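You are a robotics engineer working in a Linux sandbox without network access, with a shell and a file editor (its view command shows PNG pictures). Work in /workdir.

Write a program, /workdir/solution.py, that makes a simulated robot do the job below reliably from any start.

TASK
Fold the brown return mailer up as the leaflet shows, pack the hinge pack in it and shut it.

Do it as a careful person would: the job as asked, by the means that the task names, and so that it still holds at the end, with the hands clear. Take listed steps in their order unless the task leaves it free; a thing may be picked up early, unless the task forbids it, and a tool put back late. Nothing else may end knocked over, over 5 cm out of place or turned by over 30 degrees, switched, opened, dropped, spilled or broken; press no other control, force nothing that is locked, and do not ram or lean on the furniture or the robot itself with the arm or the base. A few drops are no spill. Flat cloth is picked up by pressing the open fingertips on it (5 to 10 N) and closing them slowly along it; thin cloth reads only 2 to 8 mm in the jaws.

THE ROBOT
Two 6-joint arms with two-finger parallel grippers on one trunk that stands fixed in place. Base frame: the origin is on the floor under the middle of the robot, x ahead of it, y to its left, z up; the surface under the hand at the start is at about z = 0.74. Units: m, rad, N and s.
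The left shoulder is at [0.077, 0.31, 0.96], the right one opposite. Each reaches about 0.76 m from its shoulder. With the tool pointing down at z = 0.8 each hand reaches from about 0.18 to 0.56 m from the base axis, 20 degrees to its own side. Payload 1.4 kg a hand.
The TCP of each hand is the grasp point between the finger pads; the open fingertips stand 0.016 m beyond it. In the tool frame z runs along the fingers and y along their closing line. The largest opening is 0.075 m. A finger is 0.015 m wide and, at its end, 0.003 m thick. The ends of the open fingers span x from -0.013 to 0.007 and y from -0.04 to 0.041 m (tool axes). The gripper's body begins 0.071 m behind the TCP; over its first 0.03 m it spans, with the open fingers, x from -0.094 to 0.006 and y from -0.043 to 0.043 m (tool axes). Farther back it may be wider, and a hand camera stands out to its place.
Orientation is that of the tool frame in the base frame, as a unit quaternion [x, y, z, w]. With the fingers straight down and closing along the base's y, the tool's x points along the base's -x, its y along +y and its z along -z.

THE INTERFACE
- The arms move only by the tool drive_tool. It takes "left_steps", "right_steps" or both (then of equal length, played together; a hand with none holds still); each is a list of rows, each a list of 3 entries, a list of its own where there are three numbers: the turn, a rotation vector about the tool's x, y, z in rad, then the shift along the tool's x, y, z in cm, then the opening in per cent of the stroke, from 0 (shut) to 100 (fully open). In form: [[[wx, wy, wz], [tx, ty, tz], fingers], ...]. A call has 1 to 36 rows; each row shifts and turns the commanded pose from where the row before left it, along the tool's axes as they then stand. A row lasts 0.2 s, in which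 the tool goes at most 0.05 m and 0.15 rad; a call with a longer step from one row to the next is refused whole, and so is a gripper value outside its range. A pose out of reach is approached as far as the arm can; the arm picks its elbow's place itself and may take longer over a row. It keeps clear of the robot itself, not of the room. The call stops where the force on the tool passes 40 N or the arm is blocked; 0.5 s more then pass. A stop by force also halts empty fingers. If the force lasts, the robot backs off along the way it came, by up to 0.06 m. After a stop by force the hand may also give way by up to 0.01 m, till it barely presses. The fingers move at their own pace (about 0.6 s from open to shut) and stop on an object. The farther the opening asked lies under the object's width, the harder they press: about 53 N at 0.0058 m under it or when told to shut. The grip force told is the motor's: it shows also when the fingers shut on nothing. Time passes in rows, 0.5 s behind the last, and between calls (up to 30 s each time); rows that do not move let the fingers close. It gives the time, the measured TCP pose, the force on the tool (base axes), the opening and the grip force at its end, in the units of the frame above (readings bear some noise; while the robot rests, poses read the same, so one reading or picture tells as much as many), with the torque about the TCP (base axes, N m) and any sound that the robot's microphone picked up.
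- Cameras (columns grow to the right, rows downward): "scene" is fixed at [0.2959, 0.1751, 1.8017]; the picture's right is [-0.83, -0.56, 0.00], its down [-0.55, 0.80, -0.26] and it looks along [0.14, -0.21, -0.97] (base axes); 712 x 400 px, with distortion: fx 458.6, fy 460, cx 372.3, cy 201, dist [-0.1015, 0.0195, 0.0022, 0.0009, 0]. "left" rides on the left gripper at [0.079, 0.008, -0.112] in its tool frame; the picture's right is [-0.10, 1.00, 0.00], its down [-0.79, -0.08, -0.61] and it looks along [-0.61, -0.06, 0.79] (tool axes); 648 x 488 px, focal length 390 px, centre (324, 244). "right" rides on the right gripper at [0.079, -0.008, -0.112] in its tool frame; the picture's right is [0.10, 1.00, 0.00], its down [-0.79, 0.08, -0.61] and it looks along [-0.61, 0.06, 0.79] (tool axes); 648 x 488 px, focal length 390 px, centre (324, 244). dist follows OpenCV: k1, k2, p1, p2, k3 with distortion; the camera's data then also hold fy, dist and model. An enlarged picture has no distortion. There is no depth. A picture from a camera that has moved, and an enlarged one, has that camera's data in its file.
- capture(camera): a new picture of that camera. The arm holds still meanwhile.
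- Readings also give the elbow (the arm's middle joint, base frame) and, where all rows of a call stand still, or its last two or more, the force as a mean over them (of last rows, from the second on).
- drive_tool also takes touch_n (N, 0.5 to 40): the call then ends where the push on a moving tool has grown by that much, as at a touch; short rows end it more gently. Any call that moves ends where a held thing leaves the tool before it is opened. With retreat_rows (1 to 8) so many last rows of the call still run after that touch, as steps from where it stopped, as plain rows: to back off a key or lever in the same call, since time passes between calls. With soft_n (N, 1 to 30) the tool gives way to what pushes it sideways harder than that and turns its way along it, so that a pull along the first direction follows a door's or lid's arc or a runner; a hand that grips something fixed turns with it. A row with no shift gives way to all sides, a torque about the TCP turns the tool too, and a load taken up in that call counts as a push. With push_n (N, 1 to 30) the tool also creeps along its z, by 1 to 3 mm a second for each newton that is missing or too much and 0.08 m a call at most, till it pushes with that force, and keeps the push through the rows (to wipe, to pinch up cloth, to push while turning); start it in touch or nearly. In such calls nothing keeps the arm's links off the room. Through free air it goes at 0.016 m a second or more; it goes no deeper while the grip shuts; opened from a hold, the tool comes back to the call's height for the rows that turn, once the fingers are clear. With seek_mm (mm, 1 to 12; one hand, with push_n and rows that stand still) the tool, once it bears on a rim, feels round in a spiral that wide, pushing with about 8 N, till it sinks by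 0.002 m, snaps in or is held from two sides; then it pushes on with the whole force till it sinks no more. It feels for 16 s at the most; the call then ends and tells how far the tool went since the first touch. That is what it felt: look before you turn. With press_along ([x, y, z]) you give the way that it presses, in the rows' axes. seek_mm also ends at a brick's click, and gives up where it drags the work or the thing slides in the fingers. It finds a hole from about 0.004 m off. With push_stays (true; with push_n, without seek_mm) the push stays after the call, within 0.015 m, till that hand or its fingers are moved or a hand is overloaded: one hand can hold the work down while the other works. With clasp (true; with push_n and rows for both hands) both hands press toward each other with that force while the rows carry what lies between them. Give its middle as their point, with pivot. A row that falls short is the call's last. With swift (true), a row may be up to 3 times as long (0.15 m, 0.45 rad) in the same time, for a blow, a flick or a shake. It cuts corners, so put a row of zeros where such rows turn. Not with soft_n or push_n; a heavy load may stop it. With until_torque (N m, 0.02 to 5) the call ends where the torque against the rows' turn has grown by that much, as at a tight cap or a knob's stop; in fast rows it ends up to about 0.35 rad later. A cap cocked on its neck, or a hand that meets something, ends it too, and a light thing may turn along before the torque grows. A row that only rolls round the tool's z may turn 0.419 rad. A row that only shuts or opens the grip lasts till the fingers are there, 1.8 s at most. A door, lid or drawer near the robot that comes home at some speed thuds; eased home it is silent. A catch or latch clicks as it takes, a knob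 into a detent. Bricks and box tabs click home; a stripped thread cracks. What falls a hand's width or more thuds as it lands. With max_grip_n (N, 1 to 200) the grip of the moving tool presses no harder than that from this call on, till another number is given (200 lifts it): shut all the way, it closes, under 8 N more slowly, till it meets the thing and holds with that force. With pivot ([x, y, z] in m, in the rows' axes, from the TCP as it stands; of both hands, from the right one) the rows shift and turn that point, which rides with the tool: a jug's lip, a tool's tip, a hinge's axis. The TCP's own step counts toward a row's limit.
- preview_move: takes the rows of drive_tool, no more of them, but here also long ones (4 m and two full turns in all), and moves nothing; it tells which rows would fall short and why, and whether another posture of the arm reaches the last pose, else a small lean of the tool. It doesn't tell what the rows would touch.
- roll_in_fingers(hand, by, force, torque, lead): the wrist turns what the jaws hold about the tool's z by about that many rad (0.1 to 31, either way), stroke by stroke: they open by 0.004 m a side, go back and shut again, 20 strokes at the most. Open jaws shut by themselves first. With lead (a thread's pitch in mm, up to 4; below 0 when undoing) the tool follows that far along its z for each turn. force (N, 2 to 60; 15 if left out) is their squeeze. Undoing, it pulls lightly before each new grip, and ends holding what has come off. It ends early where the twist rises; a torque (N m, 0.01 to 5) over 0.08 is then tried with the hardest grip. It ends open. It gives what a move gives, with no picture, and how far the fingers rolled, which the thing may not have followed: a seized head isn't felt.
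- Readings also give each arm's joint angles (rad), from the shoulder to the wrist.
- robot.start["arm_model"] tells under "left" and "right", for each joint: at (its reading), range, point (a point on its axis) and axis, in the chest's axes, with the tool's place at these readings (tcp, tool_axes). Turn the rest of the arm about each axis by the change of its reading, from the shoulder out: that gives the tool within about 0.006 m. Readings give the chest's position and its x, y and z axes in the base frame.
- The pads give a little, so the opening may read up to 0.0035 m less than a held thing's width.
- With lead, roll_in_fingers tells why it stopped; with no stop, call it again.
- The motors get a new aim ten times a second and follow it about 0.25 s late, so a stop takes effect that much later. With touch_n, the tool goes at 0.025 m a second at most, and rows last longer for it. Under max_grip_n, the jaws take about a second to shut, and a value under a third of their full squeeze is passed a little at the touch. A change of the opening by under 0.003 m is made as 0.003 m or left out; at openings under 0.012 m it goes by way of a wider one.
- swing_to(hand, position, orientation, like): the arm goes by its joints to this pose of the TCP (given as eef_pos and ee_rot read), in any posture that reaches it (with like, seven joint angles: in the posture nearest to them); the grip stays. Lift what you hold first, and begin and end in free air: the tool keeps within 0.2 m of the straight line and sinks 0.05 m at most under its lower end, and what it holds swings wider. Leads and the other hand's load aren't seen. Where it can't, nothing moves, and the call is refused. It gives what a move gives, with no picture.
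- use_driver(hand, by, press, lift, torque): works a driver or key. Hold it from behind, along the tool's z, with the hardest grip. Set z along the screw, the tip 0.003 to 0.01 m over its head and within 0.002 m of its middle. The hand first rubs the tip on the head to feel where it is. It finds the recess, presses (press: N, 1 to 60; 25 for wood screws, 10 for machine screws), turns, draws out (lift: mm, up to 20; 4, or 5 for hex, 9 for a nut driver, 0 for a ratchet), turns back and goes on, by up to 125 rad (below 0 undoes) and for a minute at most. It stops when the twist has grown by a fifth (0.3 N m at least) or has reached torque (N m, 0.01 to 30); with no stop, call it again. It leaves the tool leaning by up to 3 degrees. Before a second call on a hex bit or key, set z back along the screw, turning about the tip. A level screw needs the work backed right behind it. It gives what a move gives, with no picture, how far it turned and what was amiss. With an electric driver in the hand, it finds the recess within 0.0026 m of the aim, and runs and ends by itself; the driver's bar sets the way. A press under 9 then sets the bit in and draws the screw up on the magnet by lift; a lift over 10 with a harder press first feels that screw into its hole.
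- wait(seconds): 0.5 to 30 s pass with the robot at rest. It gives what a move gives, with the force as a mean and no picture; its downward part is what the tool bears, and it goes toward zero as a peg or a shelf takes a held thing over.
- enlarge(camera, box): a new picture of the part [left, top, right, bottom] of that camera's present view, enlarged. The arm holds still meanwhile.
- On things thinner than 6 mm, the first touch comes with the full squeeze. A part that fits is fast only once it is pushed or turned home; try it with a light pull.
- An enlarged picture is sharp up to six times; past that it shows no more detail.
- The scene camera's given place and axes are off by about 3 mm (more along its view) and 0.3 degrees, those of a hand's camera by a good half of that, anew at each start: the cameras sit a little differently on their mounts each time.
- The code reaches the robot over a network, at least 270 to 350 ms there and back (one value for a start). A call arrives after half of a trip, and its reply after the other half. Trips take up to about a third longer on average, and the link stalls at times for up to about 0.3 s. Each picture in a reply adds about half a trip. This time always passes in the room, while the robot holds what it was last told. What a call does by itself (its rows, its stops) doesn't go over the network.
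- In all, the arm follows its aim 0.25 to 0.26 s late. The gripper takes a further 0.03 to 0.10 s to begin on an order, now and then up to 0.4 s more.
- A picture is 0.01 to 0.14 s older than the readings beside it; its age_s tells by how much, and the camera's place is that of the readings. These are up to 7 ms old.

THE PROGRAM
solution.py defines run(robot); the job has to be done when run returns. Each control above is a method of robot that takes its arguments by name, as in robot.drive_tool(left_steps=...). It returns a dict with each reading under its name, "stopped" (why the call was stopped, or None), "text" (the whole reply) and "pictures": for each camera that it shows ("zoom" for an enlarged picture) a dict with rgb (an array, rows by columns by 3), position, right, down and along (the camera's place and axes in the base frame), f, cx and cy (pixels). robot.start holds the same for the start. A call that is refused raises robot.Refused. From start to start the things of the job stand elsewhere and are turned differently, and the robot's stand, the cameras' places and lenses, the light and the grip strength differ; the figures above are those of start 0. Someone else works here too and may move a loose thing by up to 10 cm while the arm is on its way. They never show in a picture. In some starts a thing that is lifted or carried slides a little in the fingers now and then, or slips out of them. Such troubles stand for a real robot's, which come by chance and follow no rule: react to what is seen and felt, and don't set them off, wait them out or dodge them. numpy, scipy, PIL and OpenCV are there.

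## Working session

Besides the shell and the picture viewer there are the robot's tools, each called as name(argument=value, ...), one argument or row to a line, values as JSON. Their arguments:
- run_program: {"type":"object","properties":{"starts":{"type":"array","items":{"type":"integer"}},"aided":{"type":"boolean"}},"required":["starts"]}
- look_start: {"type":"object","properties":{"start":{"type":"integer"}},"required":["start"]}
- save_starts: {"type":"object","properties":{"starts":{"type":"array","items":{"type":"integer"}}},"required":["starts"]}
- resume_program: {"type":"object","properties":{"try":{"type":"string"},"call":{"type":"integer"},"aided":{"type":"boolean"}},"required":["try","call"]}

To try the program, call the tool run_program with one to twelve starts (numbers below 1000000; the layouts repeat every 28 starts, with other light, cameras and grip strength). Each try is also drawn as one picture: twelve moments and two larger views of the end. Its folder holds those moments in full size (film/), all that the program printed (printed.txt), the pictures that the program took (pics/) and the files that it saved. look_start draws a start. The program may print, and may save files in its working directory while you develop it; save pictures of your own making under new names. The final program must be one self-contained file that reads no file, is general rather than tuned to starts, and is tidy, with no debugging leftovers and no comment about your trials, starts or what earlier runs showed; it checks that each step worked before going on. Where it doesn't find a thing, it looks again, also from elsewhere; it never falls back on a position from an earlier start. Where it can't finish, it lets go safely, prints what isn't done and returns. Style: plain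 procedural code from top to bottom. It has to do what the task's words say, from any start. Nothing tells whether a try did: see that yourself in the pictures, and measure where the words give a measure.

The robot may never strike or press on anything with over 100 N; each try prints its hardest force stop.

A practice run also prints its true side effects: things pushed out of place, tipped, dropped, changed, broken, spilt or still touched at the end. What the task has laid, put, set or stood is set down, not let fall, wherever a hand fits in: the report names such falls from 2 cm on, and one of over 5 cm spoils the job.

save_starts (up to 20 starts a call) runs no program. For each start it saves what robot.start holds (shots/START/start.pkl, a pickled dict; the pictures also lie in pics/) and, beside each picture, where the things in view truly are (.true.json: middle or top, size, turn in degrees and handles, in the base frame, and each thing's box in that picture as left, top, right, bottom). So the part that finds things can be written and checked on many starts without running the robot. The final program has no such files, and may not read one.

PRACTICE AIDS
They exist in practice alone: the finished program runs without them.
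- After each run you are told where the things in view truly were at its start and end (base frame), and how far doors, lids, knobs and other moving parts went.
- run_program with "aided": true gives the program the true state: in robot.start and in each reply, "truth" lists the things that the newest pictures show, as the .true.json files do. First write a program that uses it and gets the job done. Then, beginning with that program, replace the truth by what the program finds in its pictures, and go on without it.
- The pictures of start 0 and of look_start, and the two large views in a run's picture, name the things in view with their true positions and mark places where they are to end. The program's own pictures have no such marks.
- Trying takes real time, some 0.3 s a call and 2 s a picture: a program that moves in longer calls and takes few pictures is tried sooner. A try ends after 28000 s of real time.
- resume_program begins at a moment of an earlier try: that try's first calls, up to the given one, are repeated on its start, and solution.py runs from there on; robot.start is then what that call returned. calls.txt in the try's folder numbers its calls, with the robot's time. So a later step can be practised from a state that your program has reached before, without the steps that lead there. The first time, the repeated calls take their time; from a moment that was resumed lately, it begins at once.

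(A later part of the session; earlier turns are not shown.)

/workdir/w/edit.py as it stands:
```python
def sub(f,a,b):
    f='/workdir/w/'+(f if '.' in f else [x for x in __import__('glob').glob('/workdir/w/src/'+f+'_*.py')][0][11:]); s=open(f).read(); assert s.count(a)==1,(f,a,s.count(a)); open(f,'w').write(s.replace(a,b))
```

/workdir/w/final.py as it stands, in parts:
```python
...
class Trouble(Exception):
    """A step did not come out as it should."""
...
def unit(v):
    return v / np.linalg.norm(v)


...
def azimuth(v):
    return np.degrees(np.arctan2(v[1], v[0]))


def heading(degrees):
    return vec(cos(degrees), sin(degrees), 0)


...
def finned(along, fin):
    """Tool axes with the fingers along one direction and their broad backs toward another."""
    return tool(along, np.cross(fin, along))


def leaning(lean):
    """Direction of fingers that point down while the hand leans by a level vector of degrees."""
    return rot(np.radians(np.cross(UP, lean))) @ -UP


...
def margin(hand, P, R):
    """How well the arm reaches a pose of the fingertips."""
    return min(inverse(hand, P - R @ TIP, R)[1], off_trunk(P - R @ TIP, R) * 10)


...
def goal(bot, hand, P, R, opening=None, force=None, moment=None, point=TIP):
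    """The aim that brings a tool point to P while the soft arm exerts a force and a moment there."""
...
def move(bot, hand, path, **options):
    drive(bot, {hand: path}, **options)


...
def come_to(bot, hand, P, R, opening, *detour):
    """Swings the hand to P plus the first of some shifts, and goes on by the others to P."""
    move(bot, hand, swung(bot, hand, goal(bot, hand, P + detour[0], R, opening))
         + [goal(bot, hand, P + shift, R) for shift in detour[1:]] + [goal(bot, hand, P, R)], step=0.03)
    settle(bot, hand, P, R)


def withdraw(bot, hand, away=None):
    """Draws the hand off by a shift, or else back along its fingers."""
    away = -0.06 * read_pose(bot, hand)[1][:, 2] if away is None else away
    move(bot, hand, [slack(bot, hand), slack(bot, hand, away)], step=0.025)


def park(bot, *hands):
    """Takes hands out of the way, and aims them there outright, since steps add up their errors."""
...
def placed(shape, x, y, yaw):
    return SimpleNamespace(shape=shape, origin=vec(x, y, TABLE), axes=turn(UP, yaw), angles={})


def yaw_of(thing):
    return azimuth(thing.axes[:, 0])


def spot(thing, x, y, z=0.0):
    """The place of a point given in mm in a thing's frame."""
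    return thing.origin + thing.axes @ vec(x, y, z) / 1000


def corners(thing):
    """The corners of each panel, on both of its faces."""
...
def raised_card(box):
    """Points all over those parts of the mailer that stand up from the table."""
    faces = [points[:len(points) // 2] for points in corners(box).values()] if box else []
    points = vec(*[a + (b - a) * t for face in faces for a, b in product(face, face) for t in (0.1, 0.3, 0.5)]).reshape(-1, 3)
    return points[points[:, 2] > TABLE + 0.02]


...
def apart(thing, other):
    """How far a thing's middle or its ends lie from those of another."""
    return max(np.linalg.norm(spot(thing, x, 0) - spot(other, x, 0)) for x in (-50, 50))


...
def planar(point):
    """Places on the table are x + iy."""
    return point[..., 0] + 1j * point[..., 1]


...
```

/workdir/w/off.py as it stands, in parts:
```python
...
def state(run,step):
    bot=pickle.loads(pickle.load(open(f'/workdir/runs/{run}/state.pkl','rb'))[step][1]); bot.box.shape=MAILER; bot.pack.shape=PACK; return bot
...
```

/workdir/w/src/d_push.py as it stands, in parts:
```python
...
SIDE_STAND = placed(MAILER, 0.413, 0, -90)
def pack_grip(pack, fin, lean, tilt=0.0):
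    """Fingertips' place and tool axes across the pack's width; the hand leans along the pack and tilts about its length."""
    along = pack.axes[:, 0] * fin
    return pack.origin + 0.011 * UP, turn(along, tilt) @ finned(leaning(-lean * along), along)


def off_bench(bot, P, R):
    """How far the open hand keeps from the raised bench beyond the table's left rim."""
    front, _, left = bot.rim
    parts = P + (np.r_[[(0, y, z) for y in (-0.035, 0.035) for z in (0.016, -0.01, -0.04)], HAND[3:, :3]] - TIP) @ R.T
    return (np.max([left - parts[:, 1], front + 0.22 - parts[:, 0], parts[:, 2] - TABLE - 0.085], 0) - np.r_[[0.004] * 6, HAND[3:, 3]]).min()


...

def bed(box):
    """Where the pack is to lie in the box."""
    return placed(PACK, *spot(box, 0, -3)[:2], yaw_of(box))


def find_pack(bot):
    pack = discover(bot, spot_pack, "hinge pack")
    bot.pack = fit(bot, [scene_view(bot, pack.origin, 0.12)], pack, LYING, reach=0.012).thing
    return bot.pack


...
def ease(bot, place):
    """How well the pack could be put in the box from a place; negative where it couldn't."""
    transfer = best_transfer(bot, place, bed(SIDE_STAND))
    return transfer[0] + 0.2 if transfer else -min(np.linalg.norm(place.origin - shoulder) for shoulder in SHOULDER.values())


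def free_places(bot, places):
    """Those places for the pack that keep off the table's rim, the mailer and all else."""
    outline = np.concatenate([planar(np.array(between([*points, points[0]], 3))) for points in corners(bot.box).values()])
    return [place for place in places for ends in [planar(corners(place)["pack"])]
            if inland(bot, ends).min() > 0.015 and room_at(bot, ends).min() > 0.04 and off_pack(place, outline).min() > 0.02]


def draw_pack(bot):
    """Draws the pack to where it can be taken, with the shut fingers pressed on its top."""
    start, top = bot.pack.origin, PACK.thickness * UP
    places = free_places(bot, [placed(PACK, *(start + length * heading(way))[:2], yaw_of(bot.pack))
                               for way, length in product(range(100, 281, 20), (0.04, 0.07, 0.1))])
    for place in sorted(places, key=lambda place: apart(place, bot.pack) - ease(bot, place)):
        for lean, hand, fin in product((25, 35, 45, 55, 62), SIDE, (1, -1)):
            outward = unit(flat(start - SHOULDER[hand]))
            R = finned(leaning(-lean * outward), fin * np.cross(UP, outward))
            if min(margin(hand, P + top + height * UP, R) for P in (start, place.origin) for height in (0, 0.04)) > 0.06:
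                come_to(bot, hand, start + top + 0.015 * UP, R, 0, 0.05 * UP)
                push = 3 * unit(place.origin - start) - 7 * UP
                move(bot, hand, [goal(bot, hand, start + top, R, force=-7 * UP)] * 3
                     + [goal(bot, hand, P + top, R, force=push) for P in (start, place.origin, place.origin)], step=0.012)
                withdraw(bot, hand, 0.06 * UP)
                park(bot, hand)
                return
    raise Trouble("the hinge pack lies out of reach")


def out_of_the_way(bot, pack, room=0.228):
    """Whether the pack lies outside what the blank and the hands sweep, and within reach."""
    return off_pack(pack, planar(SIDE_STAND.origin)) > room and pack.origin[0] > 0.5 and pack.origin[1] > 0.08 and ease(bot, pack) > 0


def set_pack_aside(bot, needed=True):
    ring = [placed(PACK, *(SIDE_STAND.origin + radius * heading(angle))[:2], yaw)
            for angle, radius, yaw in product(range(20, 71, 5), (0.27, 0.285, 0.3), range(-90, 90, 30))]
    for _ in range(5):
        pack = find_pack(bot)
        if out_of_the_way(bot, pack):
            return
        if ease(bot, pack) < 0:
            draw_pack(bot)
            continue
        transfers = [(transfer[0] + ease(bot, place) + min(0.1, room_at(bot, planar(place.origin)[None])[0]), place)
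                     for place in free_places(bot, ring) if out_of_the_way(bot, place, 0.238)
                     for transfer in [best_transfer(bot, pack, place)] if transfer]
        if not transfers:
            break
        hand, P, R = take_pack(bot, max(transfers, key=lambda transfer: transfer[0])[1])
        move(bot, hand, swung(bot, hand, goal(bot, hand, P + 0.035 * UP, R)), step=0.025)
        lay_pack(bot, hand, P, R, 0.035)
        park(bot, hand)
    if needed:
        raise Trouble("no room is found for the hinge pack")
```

```bash
cd /workdir/w; python3 - <<'E'
from edit import sub
s=open('src/d_push.py').read()
a=s.index('def off_bench'); b=s.index('def bed(box)')
s=s[:a]+'''def ease_of_grip(bot, hand, P, R, card=np.zeros((0, 3))):
    """How well the open hand comes down to a pose, clear of some card and of the raised bench beyond the table's left rim."""
    front, _, left = bot.rim
    balls = np.r_[[(0, y, z, 0.004) for y in (-0.035, 0.035) for z in (0.016, -0.02)], HAND[3:]]
    parts = np.concatenate([P + (balls[:, :3] - TIP - vec(0, 0, back)) @ R.T for back in (0, 0.035, 0.07)])
    off_bench = np.max([left - parts[:, 1], front + 0.22 - parts[:, 0], parts[:, 2] - TABLE - 0.085], 0)
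    clear = (np.minimum(off_bench, cdist(parts, card).min(1, initial=1) - 0.005) - np.tile(balls[:, 3], 3)).min()
    return min(margin(hand, P, R) - 0.02, margin(hand, P + 0.07 * UP, R) - 0.02, 8 * clear, 0.18)


def best_transfer(bot, pack, target):
    """The best way to take the pack and lay it on a target, as its merit, the hand and both poses; None if there is none."""
    card, choices = raised_card(bot.box), []
    for hand, fin, lean in product(SIDE, (1, -1), (0, -15, 15, 30)):
        taking, tilt = max(((ease_of_grip(bot, hand, *pack_grip(pack, fin, lean, tilt), card), tilt) for tilt in (0, -6, 6, -12, 12)),
                           key=lambda choice: min(choice[0], 0) * 10 + choice[0] - 0.005 * abs(choice[1]))
        take = pack_grip(pack, fin, lean, tilt)
        for put in (pack_grip(target, fin, lean), pack_grip(target, -fin, lean)) if taking > 0 else ():
            least = min(taking, ease_of_grip(bot, hand, *put))
            if least > 0:
                choices.append((least - 0.005 * abs(tilt) - 0.001 * abs(lean) + 0.02 * take[1][:, 1] @ put[1][:, 1], hand, take, put))
    return max(choices, key=lambda choice: choice[0], default=None)


'''+s[b:]
a=s.index('def draw_pack'); b=s.index('def out_of_the_way')
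s=s[:a]+'''def draw_pack(bot):
    """Draws the pack to where it can be taken, with the shut fingers pressed on its top."""
    start, top, card = bot.pack.origin, PACK.thickness * UP, raised_card(bot.box)
    places = free_places(bot, [placed(PACK, *(start + length * heading(way))[:2], yaw_of(bot.pack))
                               for way, length in product(range(0, 360, 20), (0.04, 0.07, 0.1))])
    for place in sorted(places, key=lambda place: apart(place, bot.pack) - ease(bot, place)):
        for lean, hand, fin in product((15, 0, 30, 45, 55, 62), SIDE, (90, -90, 180)):
            outward = azimuth(start - SHOULDER[hand])
            R = finned(leaning(-lean * heading(outward)), heading(outward + 180 + fin))
            if min(ease_of_grip(bot, hand, P + top, R, card) for P in (start, place.origin)) > 0.02 and (lean < 40 or fin != 180):
                come_to(bot, hand, start + top + 0.015 * UP, R, 0, 0.05 * UP)
                push = 3 * unit(place.origin - start) - 7 * UP
                move(bot, hand, [goal(bot, hand, start + top, R, force=-7 * UP)] * 3
                     + [goal(bot, hand, P + top, R, force=push) for P in (start, place.origin, place.origin)], step=0.012)
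                withdraw(bot, hand, 0.06 * UP)
                park(bot, hand)
                return
    raise Trouble("the hinge pack lies out of reach")


'''+s[b:]
s=s.replace('''        for lean, hand, fin in product((15, 0, 30, 45, 55, 62), SIDE, (90, -90, 180)):
            outward = azimuth(start - SHOULDER[hand])
            R = finned(leaning(-lean * heading(outward)), heading(outward + 180 + fin))
            if min(ease_of_grip(bot, hand, P + top, R, card) for P in (start, place.origin)) > 0.02 and (lean < 40 or fin != 180):
''','''        for lean, hand, fin in product((15, 0, 30, 45, 55, 62), SIDE, (90, -90)):
            outward = azimuth(start - SHOULDER[hand])
            R = finned(leaning(-lean * heading(outward)), heading(outward + fin))
            if min(ease_of_grip(bot, hand, P + top, R, card) for P in (start, place.origin)) > 0.02:
''')
open('src/d_push.py','w').write(s)
E
./sol "'085_start67',5,last=5,tries=3"
cat > /tmp/t1.py <<'E'
import sys; sys.path.insert(0,'/workdir/w')
from off import *
bot=state('085_start68',5); print(bot.rim, bot.box.angles)
t=time.time()
for yaw in (0,-30,45,90):
  print('yaw',yaw)
  for y in np.arange(0.22,0.0,-0.03):
    row=''
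    for x in np.arange(0.49,0.78,0.02):
        p=placed(PACK,x,y,yaw)
        if planar(corners(p)['pack']).imag.max()>0.245: row+=' '; continue
        if ease(bot,p)>0: row+='T'; continue
        ok=any(ease_of_grip(bot,h,p.origin+0.026*UP,finned(leaning(-lean*heading(o)),heading(o+fin)),raised_card(bot.box))>0.02 for lean,h,fin in product((15,0,30,45,55,62),SIDE,(90,-90)) for o in [azimuth(p.origin-SHOULDER[h])])
        row+='d' if ok else '.'
    print('%.2f'%y,row)
print(time.time()-t)
E
python3 /tmp/t1.py
```

```text
(np.float64(0.29600000000000015), np.float64(-0.6), np.float64(0.24000000000000077)) {'front': 90, 'back': 89, 'left back ear': 90, 'right back ear': 90, 'left front ear': 90, 'left outer': 90, 'left top': 90, 'left inner': 90, 'lid': np.float64(3.446136297166226), 'right front ear': 90, 'right outer': 90, 'right top': 90, 'right inner': 90}
yaw 0
0.22                
0.19 TTTTTTTTT......
0.16 TTTTTTTTTdd....
0.13 dTdT.dddTd.....
0.10 d....d.dddddddd
0.07 .....d.dddddddd
0.04 .......ddddddd.
0.01 .......d.ddddd.
yaw -30
0.22                
0.19 TTTTTTdd.......
0.16 TTTTTTddddd....
0.13 TTTTTTTTTd.....
0.10 d.TTTTTTddddddd
0.07 .....TTdddddddd
0.04 .......ddddddd.
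0.01 .......d.ddddd.
yaw 45
0.22                
0.19 TTdTddTTT......
0.16 TddTTdTTTdd....
0.13 ddd.TTTddd.....
0.10 d..TTTTdddddddd
0.07 ...TTT.dddddddd
0.04 ..TT...ddddddd.
0.01 .......d.ddddd.
yaw 90
0.22                
0.19 TTTTTTTd.......
0.16 TTTTTTddddd....
0.13 TTTTTTTddd.....
0.10 dTTTTTTdddddddd
0.07 .TTTTT.dddddddd
0.04 .TTTTT.ddddddd.
0.01 .TTTTT.d.ddddd.
33.35053539276123
```

```bash
cd /workdir/w; python3 - <<'E'
from edit import sub
sub('d','''def ease_of_grip(bot, hand, P, R, card=np.zeros((0, 3))):
    """How well the open hand comes down''','''def ease_of_grip(bot, hand, P, R, card=np.zeros((0, 3)), opening=0.07):
    """How well the hand comes down''')
sub('d','for y in (-0.035, 0.035) for z','for y in (-opening / 2, opening / 2) for z')
s=open('src/d_push.py').read()
a=s.index('def draw_pack'); b=s.index('def out_of_the_way')
s=s[:a]+'''def draw_pack(bot):
    """Draws the pack to where it can be taken, with the shut fingers pressed on its top."""
    start, top, card = bot.pack.origin, PACK.thickness * UP, raised_card(bot.box)
    places = free_places(bot, [placed(PACK, *(start + length * heading(way))[:2], yaw_of(bot.pack))
                               for way, length in product(range(0, 360, 20), (0.04, 0.07, 0.1))])
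    poses = [(hand, finned(leaning(-lean * heading(way)), heading(way + fin)))
             for lean, aside, hand, fin in product((15, 30, 40, 48, 55, 62), (0, 20, -20, 40, -40, 60, -60), SIDE, (90, -90))
             for way in [azimuth(start - SHOULDER[hand]) + aside]]
    poses = [(hand, R) for hand, R in poses if ease_of_grip(bot, hand, start + top, R, card, 0) > 0.02]
    for place, (hand, R) in product(sorted(places, key=lambda place: apart(place, bot.pack) - ease(bot, place)), poses):
        if ease_of_grip(bot, hand, place.origin + top, R, card, 0) > 0.02:
            come_to(bot, hand, start + top + 0.015 * UP, R, 0, 0.05 * UP)
            push = 3 * unit(place.origin - start) - 7 * UP
            move(bot, hand, [goal(bot, hand, start + top, R, force=-7 * UP)] * 3
                 + [goal(bot, hand, P + top, R, force=push) for P in (start, place.origin, place.origin)], step=0.012)
            withdraw(bot, hand, 0.06 * UP)
            park(bot, hand)
            return
    raise Trouble("the hinge pack lies out of reach")


'''+s[b:]
open('src/d_push.py','w').write(s)
E
./sol "'085_start67',5,last=5,tries=3"
cat > /tmp/t1.py <<'E'
import sys; sys.path.insert(0,'/workdir/w')
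from off import *
bot=state('085_start68',5); card=raised_card(bot.box)
for y in np.arange(0.22,0.0,-0.03):
    row=''
    for x in np.arange(0.49,0.78,0.02):
        start=vec(x,y,TABLE)
        ok=[lean for lean, aside, hand, fin in product((15, 30, 40, 48, 55, 62), (0, 20, -20, 40, -40, 60, -60), SIDE, (90, -90))
             for way in [azimuth(start - SHOULDER[hand]) + aside] if ease_of_grip(bot, hand, start + 0.026*UP, finned(leaning(-lean * heading(way)), heading(way + fin)), card, 0) > 0.02]
        row+=' %2d'%ok[0] if ok else '  .'
    print('%.2f'%y,row)
E
python3 /tmp/t1.py
```

```text
0.22  15 15 15 15 15 15 15 15 40  .  .  .  .  .  .
0.19  15 15 15 15 15 15 15 15 30 30 40 40  .  .  .
0.16  15 15 15 15 15 15 15 15 30 30 30 40 40  .  .
0.13  30 15  . 15 15 15 15 30 30 30 30 40 40 48 55
0.10  40 30 30 40 15 15 15 30 30 30 40 40 48 48 55
0.07   . 48 48  . 15 15 30 30 30 30 40 40 48 55 62
0.04  40  .  .  . 15 15  . 30 30 40 40 48 48 55 62
0.01  40 55  .  . 15  .  . 30 30 40 40 48 55 62  .
```

resume_program(
  try="085_start67",
  call=431,
  aided=true,
)

```text
start 67: the program ran to its end; ended at 1035 s after 75 calls; force stops 0; side effects: none; picture: runs/086_start67/film.png
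truly, at the start (base frame, m): brown return mailer middle [0.389, -0.239, 0.741], turned 33.0 degrees; hinge pack middle [0.556, -0.007, 0.753], turned -88.0 degrees; brown return mailer inside top [0.387, -0.236, 0.743], turned 33.0 degrees; brown return mailer left outer wall middle [0.289, -0.305, 0.741], turned to -0.0 degrees (shut 90.0, open 0.0); brown return mailer left wall top middle [0.264, -0.321, 0.741], turned to 0.0 degrees (shut 90.0, open 0.0); brown return mailer left front ear middle [0.338, -0.367, 0.741], turned to -0.0 degrees (shut 90.0, open 0.0); brown return mailer left inner wall middle [0.239, -0.337, 0.741], turned to 0.0 degrees (shut 90.0, open 0.0); brown return mailer left back ear middle [0.251, -0.235, 0.741], turned to 0.0 degrees (shut 90.0, open 0.0); brown return mailer front wall middle [0.433, -0.306, 0.741], turned to 0.0 degrees (shut 90.0, open 0.0); brown return mailer back wall middle [0.345, -0.171, 0.741], turned to -0.0 degrees (shut 90.0, open 0.0); brown return mailer left lid wing middle [0.217, -0.16, 0.741], turned to 0.0 degrees (shut 90.0, open 0.0); brown return mailer lid middle [0.302, -0.105, 0.741], turned to -0.0 degrees (shut 90.0, open 0.0); brown return mailer right outer wall middle [0.49, -0.173, 0.741], turned to -0.0 degrees (shut 90.0, open 0.0); brown return mailer right front ear middle [0.528, -0.243, 0.741], turned to -0.0 degrees (shut 90.0, open 0.0); brown return mailer right back ear middle [0.441, -0.111, 0.741], turned to 0.0 degrees (shut 90.0, open 0.0); brown return mailer right wall top middle [0.515, -0.157, 0.741], turned to 0.0 degrees (shut 90.0, open 0.0)
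truly, at the end (base frame, m): brown return mailer middle [0.405, 0.007, 0.741], turned -89.0 degrees; hinge pack middle [0.406, 0.001, 0.756], turned -88.0 degrees; brown return mailer inside top [0.409, 0.007, 0.743], turned -89.0 degrees; brown return mailer left lid wing middle [0.461, 0.109, 0.848], turned to 1.1 degrees (shut 90.0, open 0.0); brown return mailer left wall top middle [0.404, 0.098, 0.795], turned to 81.3 degrees (shut 90.0, open 0.0); brown return mailer left outer wall middle [0.404, 0.101, 0.768], turned to 89.5 degrees (shut 90.0, open 0.0); brown return mailer right lid wing middle [0.463, -0.093, 0.848], turned to 0.9 degrees (shut 90.0, open 0.0); brown return mailer right wall top middle [0.406, -0.083, 0.795], turned to 79.6 degrees (shut 90.0, open 0.0); brown return mailer left inner wall middle [0.404, 0.094, 0.77], turned to 97.8 degrees (shut 90.0, open 0.0); brown return mailer right outer wall middle [0.406, -0.086, 0.768], turned to 89.6 degrees (shut 90.0, open 0.0); brown return mailer right inner wall middle [0.406, -0.079, 0.77], turned to 99.5 degrees (shut 90.0, open 0.0); brown return mailer front wall middle [0.351, 0.007, 0.768], turned to 89.4 degrees (shut 90.0, open 0.0); brown return mailer tuck flap middle [0.465, 0.008, 0.922], turned to -0.0 degrees (shut 90.0, open 0.0); brown return mailer lid middle [0.462, 0.008, 0.847], turned to -1.3 degrees (shut 90.0, open 0.0)
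truly, parts that move: brown return mailer left outer wall turns from 90 (shut) to 0 (open) degrees: -0 at the start, -0 to 90.6 on the way, 89.5 at the end; brown return mailer left wall top turns from 90 (shut) to 0 (open) degrees: 0 at the start, 0 to 94.8 on the way, 81.3 at the end; brown return mailer left front ear turns from 90 (shut) to 0 (open) degrees: -0 at the start, -0 to 166.6 on the way, 89.5 at the end; brown return mailer left inner wall turns from 90 (shut) to 0 (open) degrees: 0 at the start, 0 to 109.5 on the way, 97.8 at the end; brown return mailer left back ear turns from 90 (shut) to 0 (open) degrees: 0 at the start, -21.6 to 144.7 on the way, 89.5 at the end; brown return mailer front wall turns from 90 (shut) to 0 (open) degrees: 0 at the start, -0.1 to 114.4 on the way, 89.4 at the end; brown return mailer back wall turns from 90 (shut) to 0 (open) degrees: -0 at the start, -0.1 to 145.6 on the way, 89 at the end; brown return mailer left lid wing turns from 90 (shut) to 0 (open) degrees: 0 at the start, 0 to 6.7 on the way, 1.1 at the end
TROUBLE 5 a move was cut short
```

```bash
cd /workdir; w/S 086_start67 431 500 's/\|405 7 y-89//' | head -60
```

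```text
  SEEN at 415 5 y-90 err 0.5 0.0 y-0.3 sh0.98 n136 lid=-0 // 
[433] slant_view l(0 -62 189) f(7 7 5) c8 g75  P618,184,753,y-30,t0
[435] park l(-398 -120 180) f(1 -4 -2) c1 g75  P618,184,753,y-30,t0
  PACK at 631 181 y150 err 2.6 0.0 y-0.1 sh0.67
[439] come_to l(-174 218 45) f(1 2 -1) c2 g0  P671,176,753,y-30,t0
[440] trace l(-175 217 42) f(5 23 1) c2 g0  P713,171,753,y-29,t0
[441] draw_pack l(-101 177 1) f(-4 -14 -3) c4 g0  P713,171,753,y-29,t0
[442] withdraw l(-101 175 56) f(10 31 6) c13 g0  P713,171,753,y-29,t0
[443] park l(-397 -119 180) f(-0 -1 0) c3 g0  P713,171,753,y-29,t0
  PACK at 726 168 y150 err 3.3 0.2 y-0.3 sh0.52
[447] come_to l(-163 314 46) f(-3 -12 -2) c11 g0  P713,171,753,y-29,t0
[448] trace l(-161 314 38) f(-11 -40 -0) c14 g0  P713,171,753,y-29,t0
[449] trace l(-161 309 32) f(-0 -3 2) c11 g0  P713,171,753,y-29,t0
[450] trace l(-160 313 40) f(1 1 2) c3 g0  P713,171,753,y-29,t0
[451] draw_pack l(-138 255 31) f(-3 -15 -5) c2 g0  P664,148,753,y-29,t0 !! stopped in row 20 (left hand): the arm was blocked (hand on something outside)
== TROUBLE pack the hinge pack : a move was cut short @ stow_pack set_pack_aside draw_pack move drive
[452] let_go l(-136 260 37) f(0 1 -0) c1 g25  P663,148,753,y-29,t0
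[453] withdraw l(-144 219 78) f(-0 -5 -1) c5 g25  P663,148,753,y-29,t0
[454] park l(-398 -120 186) f(8 -28 -15) c3 g25  P663,148,753,y-29,t0
  SEEN at 415 5 y-90 err 0.5 0.4 y-0.4 sh0.97 n154 lid=-0 // 
[457] slant_view l(1 -60 191) f(2 1 1) c1 g75  P663,148,753,y-29,t0
[459] park l(-395 -123 181) f(-3 0 -0) c2 g75  P663,148,753,y-29,t0
  PACK at 676 145 y150 err 3.3 0.0 y-0.5 sh0.53
[463] come_to l(-139 263 46) f(-1 -6 -2) c5 g0  P663,148,753,y-29,t0
[464] trace l(-137 262 41) f(1 5 -1) c1 g0  P663,148,753,y-29,t0
[465] draw_pack l(-115 196 24) f(1 -3 -6) c7 g0  P610,123,753,y-30,t0
[466] withdraw l(-116 195 78) f(2 5 2) c3 g0  P610,123,753,y-30,t0
[467] park l(-397 -120 180) f(2 -4 -2) c4 g0  P610,123,753,y-30,t0
  PACK at 622 120 y150 err 2.5 0.3 y0.3 sh0.56
[471] take_pack l(-134 179 72) f(-1 -7 -1) c9 g70  P610,123,753,y-30,t0
[473] come_to l(-121 197 33) f(-3 -12 -1) c4 g70  P610,123,753,y-30,t0
[474] take_pack l(-114 209 13) f(-0 -2 -1) c3 g52  P610,124,753,y-30,t0
[475] take_pack l(-123 191 37) f(-2 -9 2) c8 g52  P592,130,776,y-30,t1
[476] set_pack_aside l(-187 225 40) f(0 -1 1) c10 g52  P624,193,780,y0,t1
[477] trace l(-188 227 42) f(1 4 2) c3 g52  P627,195,782,y1,t1
[478] trace l(-186 229 46) f(-3 -12 0) c4 g52  P629,194,786,y0,t0
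[479] lay_pack l(-186 229 14) f(4 19 1) c2 g52  P629,194,753,y0,t0
[480] lay_pack l(-184 232 87) f(8 34 7) c1 g60  P629,194,753,y0,t0
[481] park l(-396 -121 179) f(-1 -1 0) c6 g60  P629,194,753,y0,t0
  PACK at 642 191 y0 err 3.0 0.5 y0.6 sh0.82
  SEEN at 415 5 y-90 err 0.4 0.1 y-0.4 sh0.98 n148 lid=-0 // 
[486] take_pack l(-189 189 73) f(5 17 1) c8 g70  P629,194,753,y0,t0
[488] come_to l(-185 211 32) f(5 26 1) c10 g70  P629,194,753,y0,t0
[489] trace l(-185 220 33) f(3 16 1) c11 g70  P629,194,753,y0,t0
[490] trace l(-184 216 32) f(0 2 0) c9 g70  P629,194,753,y0,t0
[491] take_pack l(-186 228 11) f(3 12 0) c3 g52  P629,193,753,y1,t0
[492] take_pack l(-188 209 38) f(1 3 2) c10 g52  P610,197,778,y1,t1
  SEEN at 415 5 y-90 err 0.5 0.5 y-0.4 sh1.01 n153 lid=-0 // 
[494] stow_pack l(-188 208 100) f(3 9 5) c10 g52  P609,197,841,y1,t2
[495] stow_pack l(-3 -8 77) f(5 10 2) c7 g52  P395,9,819,y-89,t4
[496] trace l(1 -3 81) f(4 9 2) c3 g52  P400,5,823,y-89,t4
[497] lay_pack l(5 5 19) f(-0 2 -2) c1 g52 |405 7 742 y-89 P408,1,761,y-89,t6
[498] lay_pack l(2 1 83) f(-0 -1 2) c2 g60  P406,1,756,y-88,t0
[499] stow_pack l(4 -36 118) f(-1 -4 -0) c4 g60  P406,1,756,y-88,t0
[500] park l(-395 -121 180) f(-1 -1 -0) c3 g60  P406,1,756,y-88,t0
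```

```bash
cd /workdir/w; python3 - <<'E'
from edit import sub
s=open('src/d_push.py').read()
a=s.index('def draw_pack'); b=s.index('def out_of_the_way')
s=s[:a]+'''def pressing_poses(bot, card):
    """Hands, places and axes with which shut fingers can press on the pack's top, those at its middle first."""
    poses = []
    for (x, y), lean, aside, hand, fin in product([(0, 0), *product((-30, 30), (-9, 9))], (15, 30, 40, 48, 55, 62),
                                                  (0, 20, -20, 40, -40, 60, -60), SIDE, (90, -90)):
        P = spot(bot.pack, x, y, PACK.thickness * 1000)
        way = azimuth(P - SHOULDER[hand]) + aside
        R = finned(leaning(-lean * heading(way)), heading(way + fin))
        if ease_of_grip(bot, hand, P, R, card, 0) > 0.02:
            poses.append((hand, P, R))
    return poses


def draw_pack(bot):
    """Draws the pack to where it can be taken, with the fingers pressed on its top."""
    pack, card = bot.pack, raised_card(bot.box)
    places = free_places(bot, [placed(PACK, *(pack.origin + length * heading(way))[:2], yaw_of(pack))
                               for way, length in product(range(0, 360, 20), (0.04, 0.07, 0.1))])
    for place, (hand, P, R) in product(sorted(places, key=lambda place: apart(place, pack) - ease(bot, place)), pressing_poses(bot, card)):
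        shift = place.origin - pack.origin
        if ease_of_grip(bot, hand, P + shift, R, card, 0) > 0.02:
            come_to(bot, hand, P + 0.015 * UP, R, 0, 0.05 * UP)
            with suppress(Trouble):
                move(bot, hand, [goal(bot, hand, P, R, force=-5 * UP)] * 3
                     + [goal(bot, hand, P + part * shift, R, force=3 * unit(shift) - 5 * UP) for part in (0, 1, 1)], step=0.012)
            withdraw(bot, hand, 0.06 * UP)
            park(bot, hand)
            return
    raise Trouble("the hinge pack lies out of reach")


'''+s[b:]
s=s.replace('''    for _ in range(5):
        pack = find_pack(bot)''','''    for _ in range(6):
        pack = find_pack(bot)''')
open('src/d_push.py','w').write(s)
E
./sol "tries=4"
cat > /tmp/t1.py <<'E'
import sys; sys.path.insert(0,'/workdir/w')
from off import *
bot=state('085_start68',5); card=raised_card(bot.box)
for yaw in (0,90):
 for y in np.arange(0.21,0.02,-0.03):
    row=''
    for x in np.arange(0.52,0.78,0.03):
        bot.pack=placed(PACK,x,y,yaw)
        row+=' %3d'%len(pressing_poses(bot,card))
    print('%.2f'%y,row)
# resting places for each run
for r in ('085_start67','085_start68','085_start73','085_start70','085_start74'):
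    bot=state(r,2); t=time.time()
    ring = [placed(PACK, *(SIDE_STAND.origin + radius * heading(angle))[:2], yaw) for angle, radius, yaw in product(range(20, 71, 5), (0.27, 0.285, 0.3), range(-90, 90, 30))]
    ok=[(round(ease(bot,p),2),*np.round(p.origin[:2]*1000).astype(int).tolist(),round(yaw_of(p))) for p in free_places(bot,ring) if out_of_the_way(bot,p,0.238)]
    print(r,np.round(bot.rim,2),len(ok),[tuple(map(float,o)) for o in sorted(ok)[::-1][:5]],round(time.time()-t,1))
E
python3 /tmp/t1.py
```

```text
0.21  115  80  54  36  21  10   3   1   0
0.18   86  55  34  33  26  20  10   7   1
0.15   65  34  28  30  35  29  27  20  11
0.12   43  18  22  33  34  34  30  22  15
0.09   12  11  11  29  39  50  49  39  23
0.06    8   6   4  18  28  55  56  53  25
0.03    7   2   1  11  23  46  51  44  24
0.21   53  32  26  23  14  11   8   2   0
0.18   83  42  37  37  28  18  13   6   5
0.15   44  23  30  33  30  33  24  18   8
0.12   22  12  22  30  35  37  31  26  19
0.09    9   6  16  17  36  52  48  37  22
0.06    4   3  11  11  33  48  64  46  22
0.03    2   1   8   4  24  51  69  49  18
085_start67 [ 0.21 -0.6   0.25] 4 [(0.29, 643.0, 193.0, 0.0), (0.22, 659.0, 172.0, 30.0), (0.19, 659.0, 172.0, 0.0), (0.16, 660.0, 142.0, -30.0)] 1.4
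085_start68 [ 0.3  -0.6   0.24] 4 [(0.23, 643.0, 193.0, 0.0), (0.21, 659.0, 172.0, 30.0), (0.19, 659.0, 172.0, 0.0), (0.16, 660.0, 142.0, -30.0)] 1.2
085_start73 [ 0.2  -0.6   0.24] 4 [(0.26, 643.0, 193.0, 0.0), (0.21, 659.0, 172.0, 30.0), (0.19, 659.0, 172.0, 0.0), (0.16, 660.0, 142.0, -30.0)] 1.5
085_start70 [ 0.19 -0.6   0.3 ] 26 [(0.35, 643.0, 193.0, 0.0), (0.35, 625.0, 212.0, 0.0), (0.35, 606.0, 230.0, 0.0), (0.34, 625.0, 212.0, 30.0), (0.34, 606.0, 230.0, 30.0)] 2.7
085_start74 [ 0.25 -0.53  0.4 ] 72 [(0.4, 540.0, 272.0, -90.0), (0.4, 516.0, 282.0, -60.0), (0.4, 516.0, 282.0, -90.0), (0.39, 516.0, 282.0, -30.0), (0.39, 510.0, 268.0, -30.0)] 5.4
```

```bash
cd /workdir/w; python3 - <<'E'
from edit import sub
sub('d','move(bot, hand, [at(track[-1] + beyond * way, -depth)] * 2, step=0.008)','move(bot, hand, [at(track[-1] + beyond * way, -depth)] * 2, step=0.008, touch_n=12)')
E
./sol "tries=4"; python3 -c "import ast;ast.parse(open('final.py').read())"; python3 -m pyflakes final.py 2>&1 | head
```

```text
python3.13: No module named pyflakes
```

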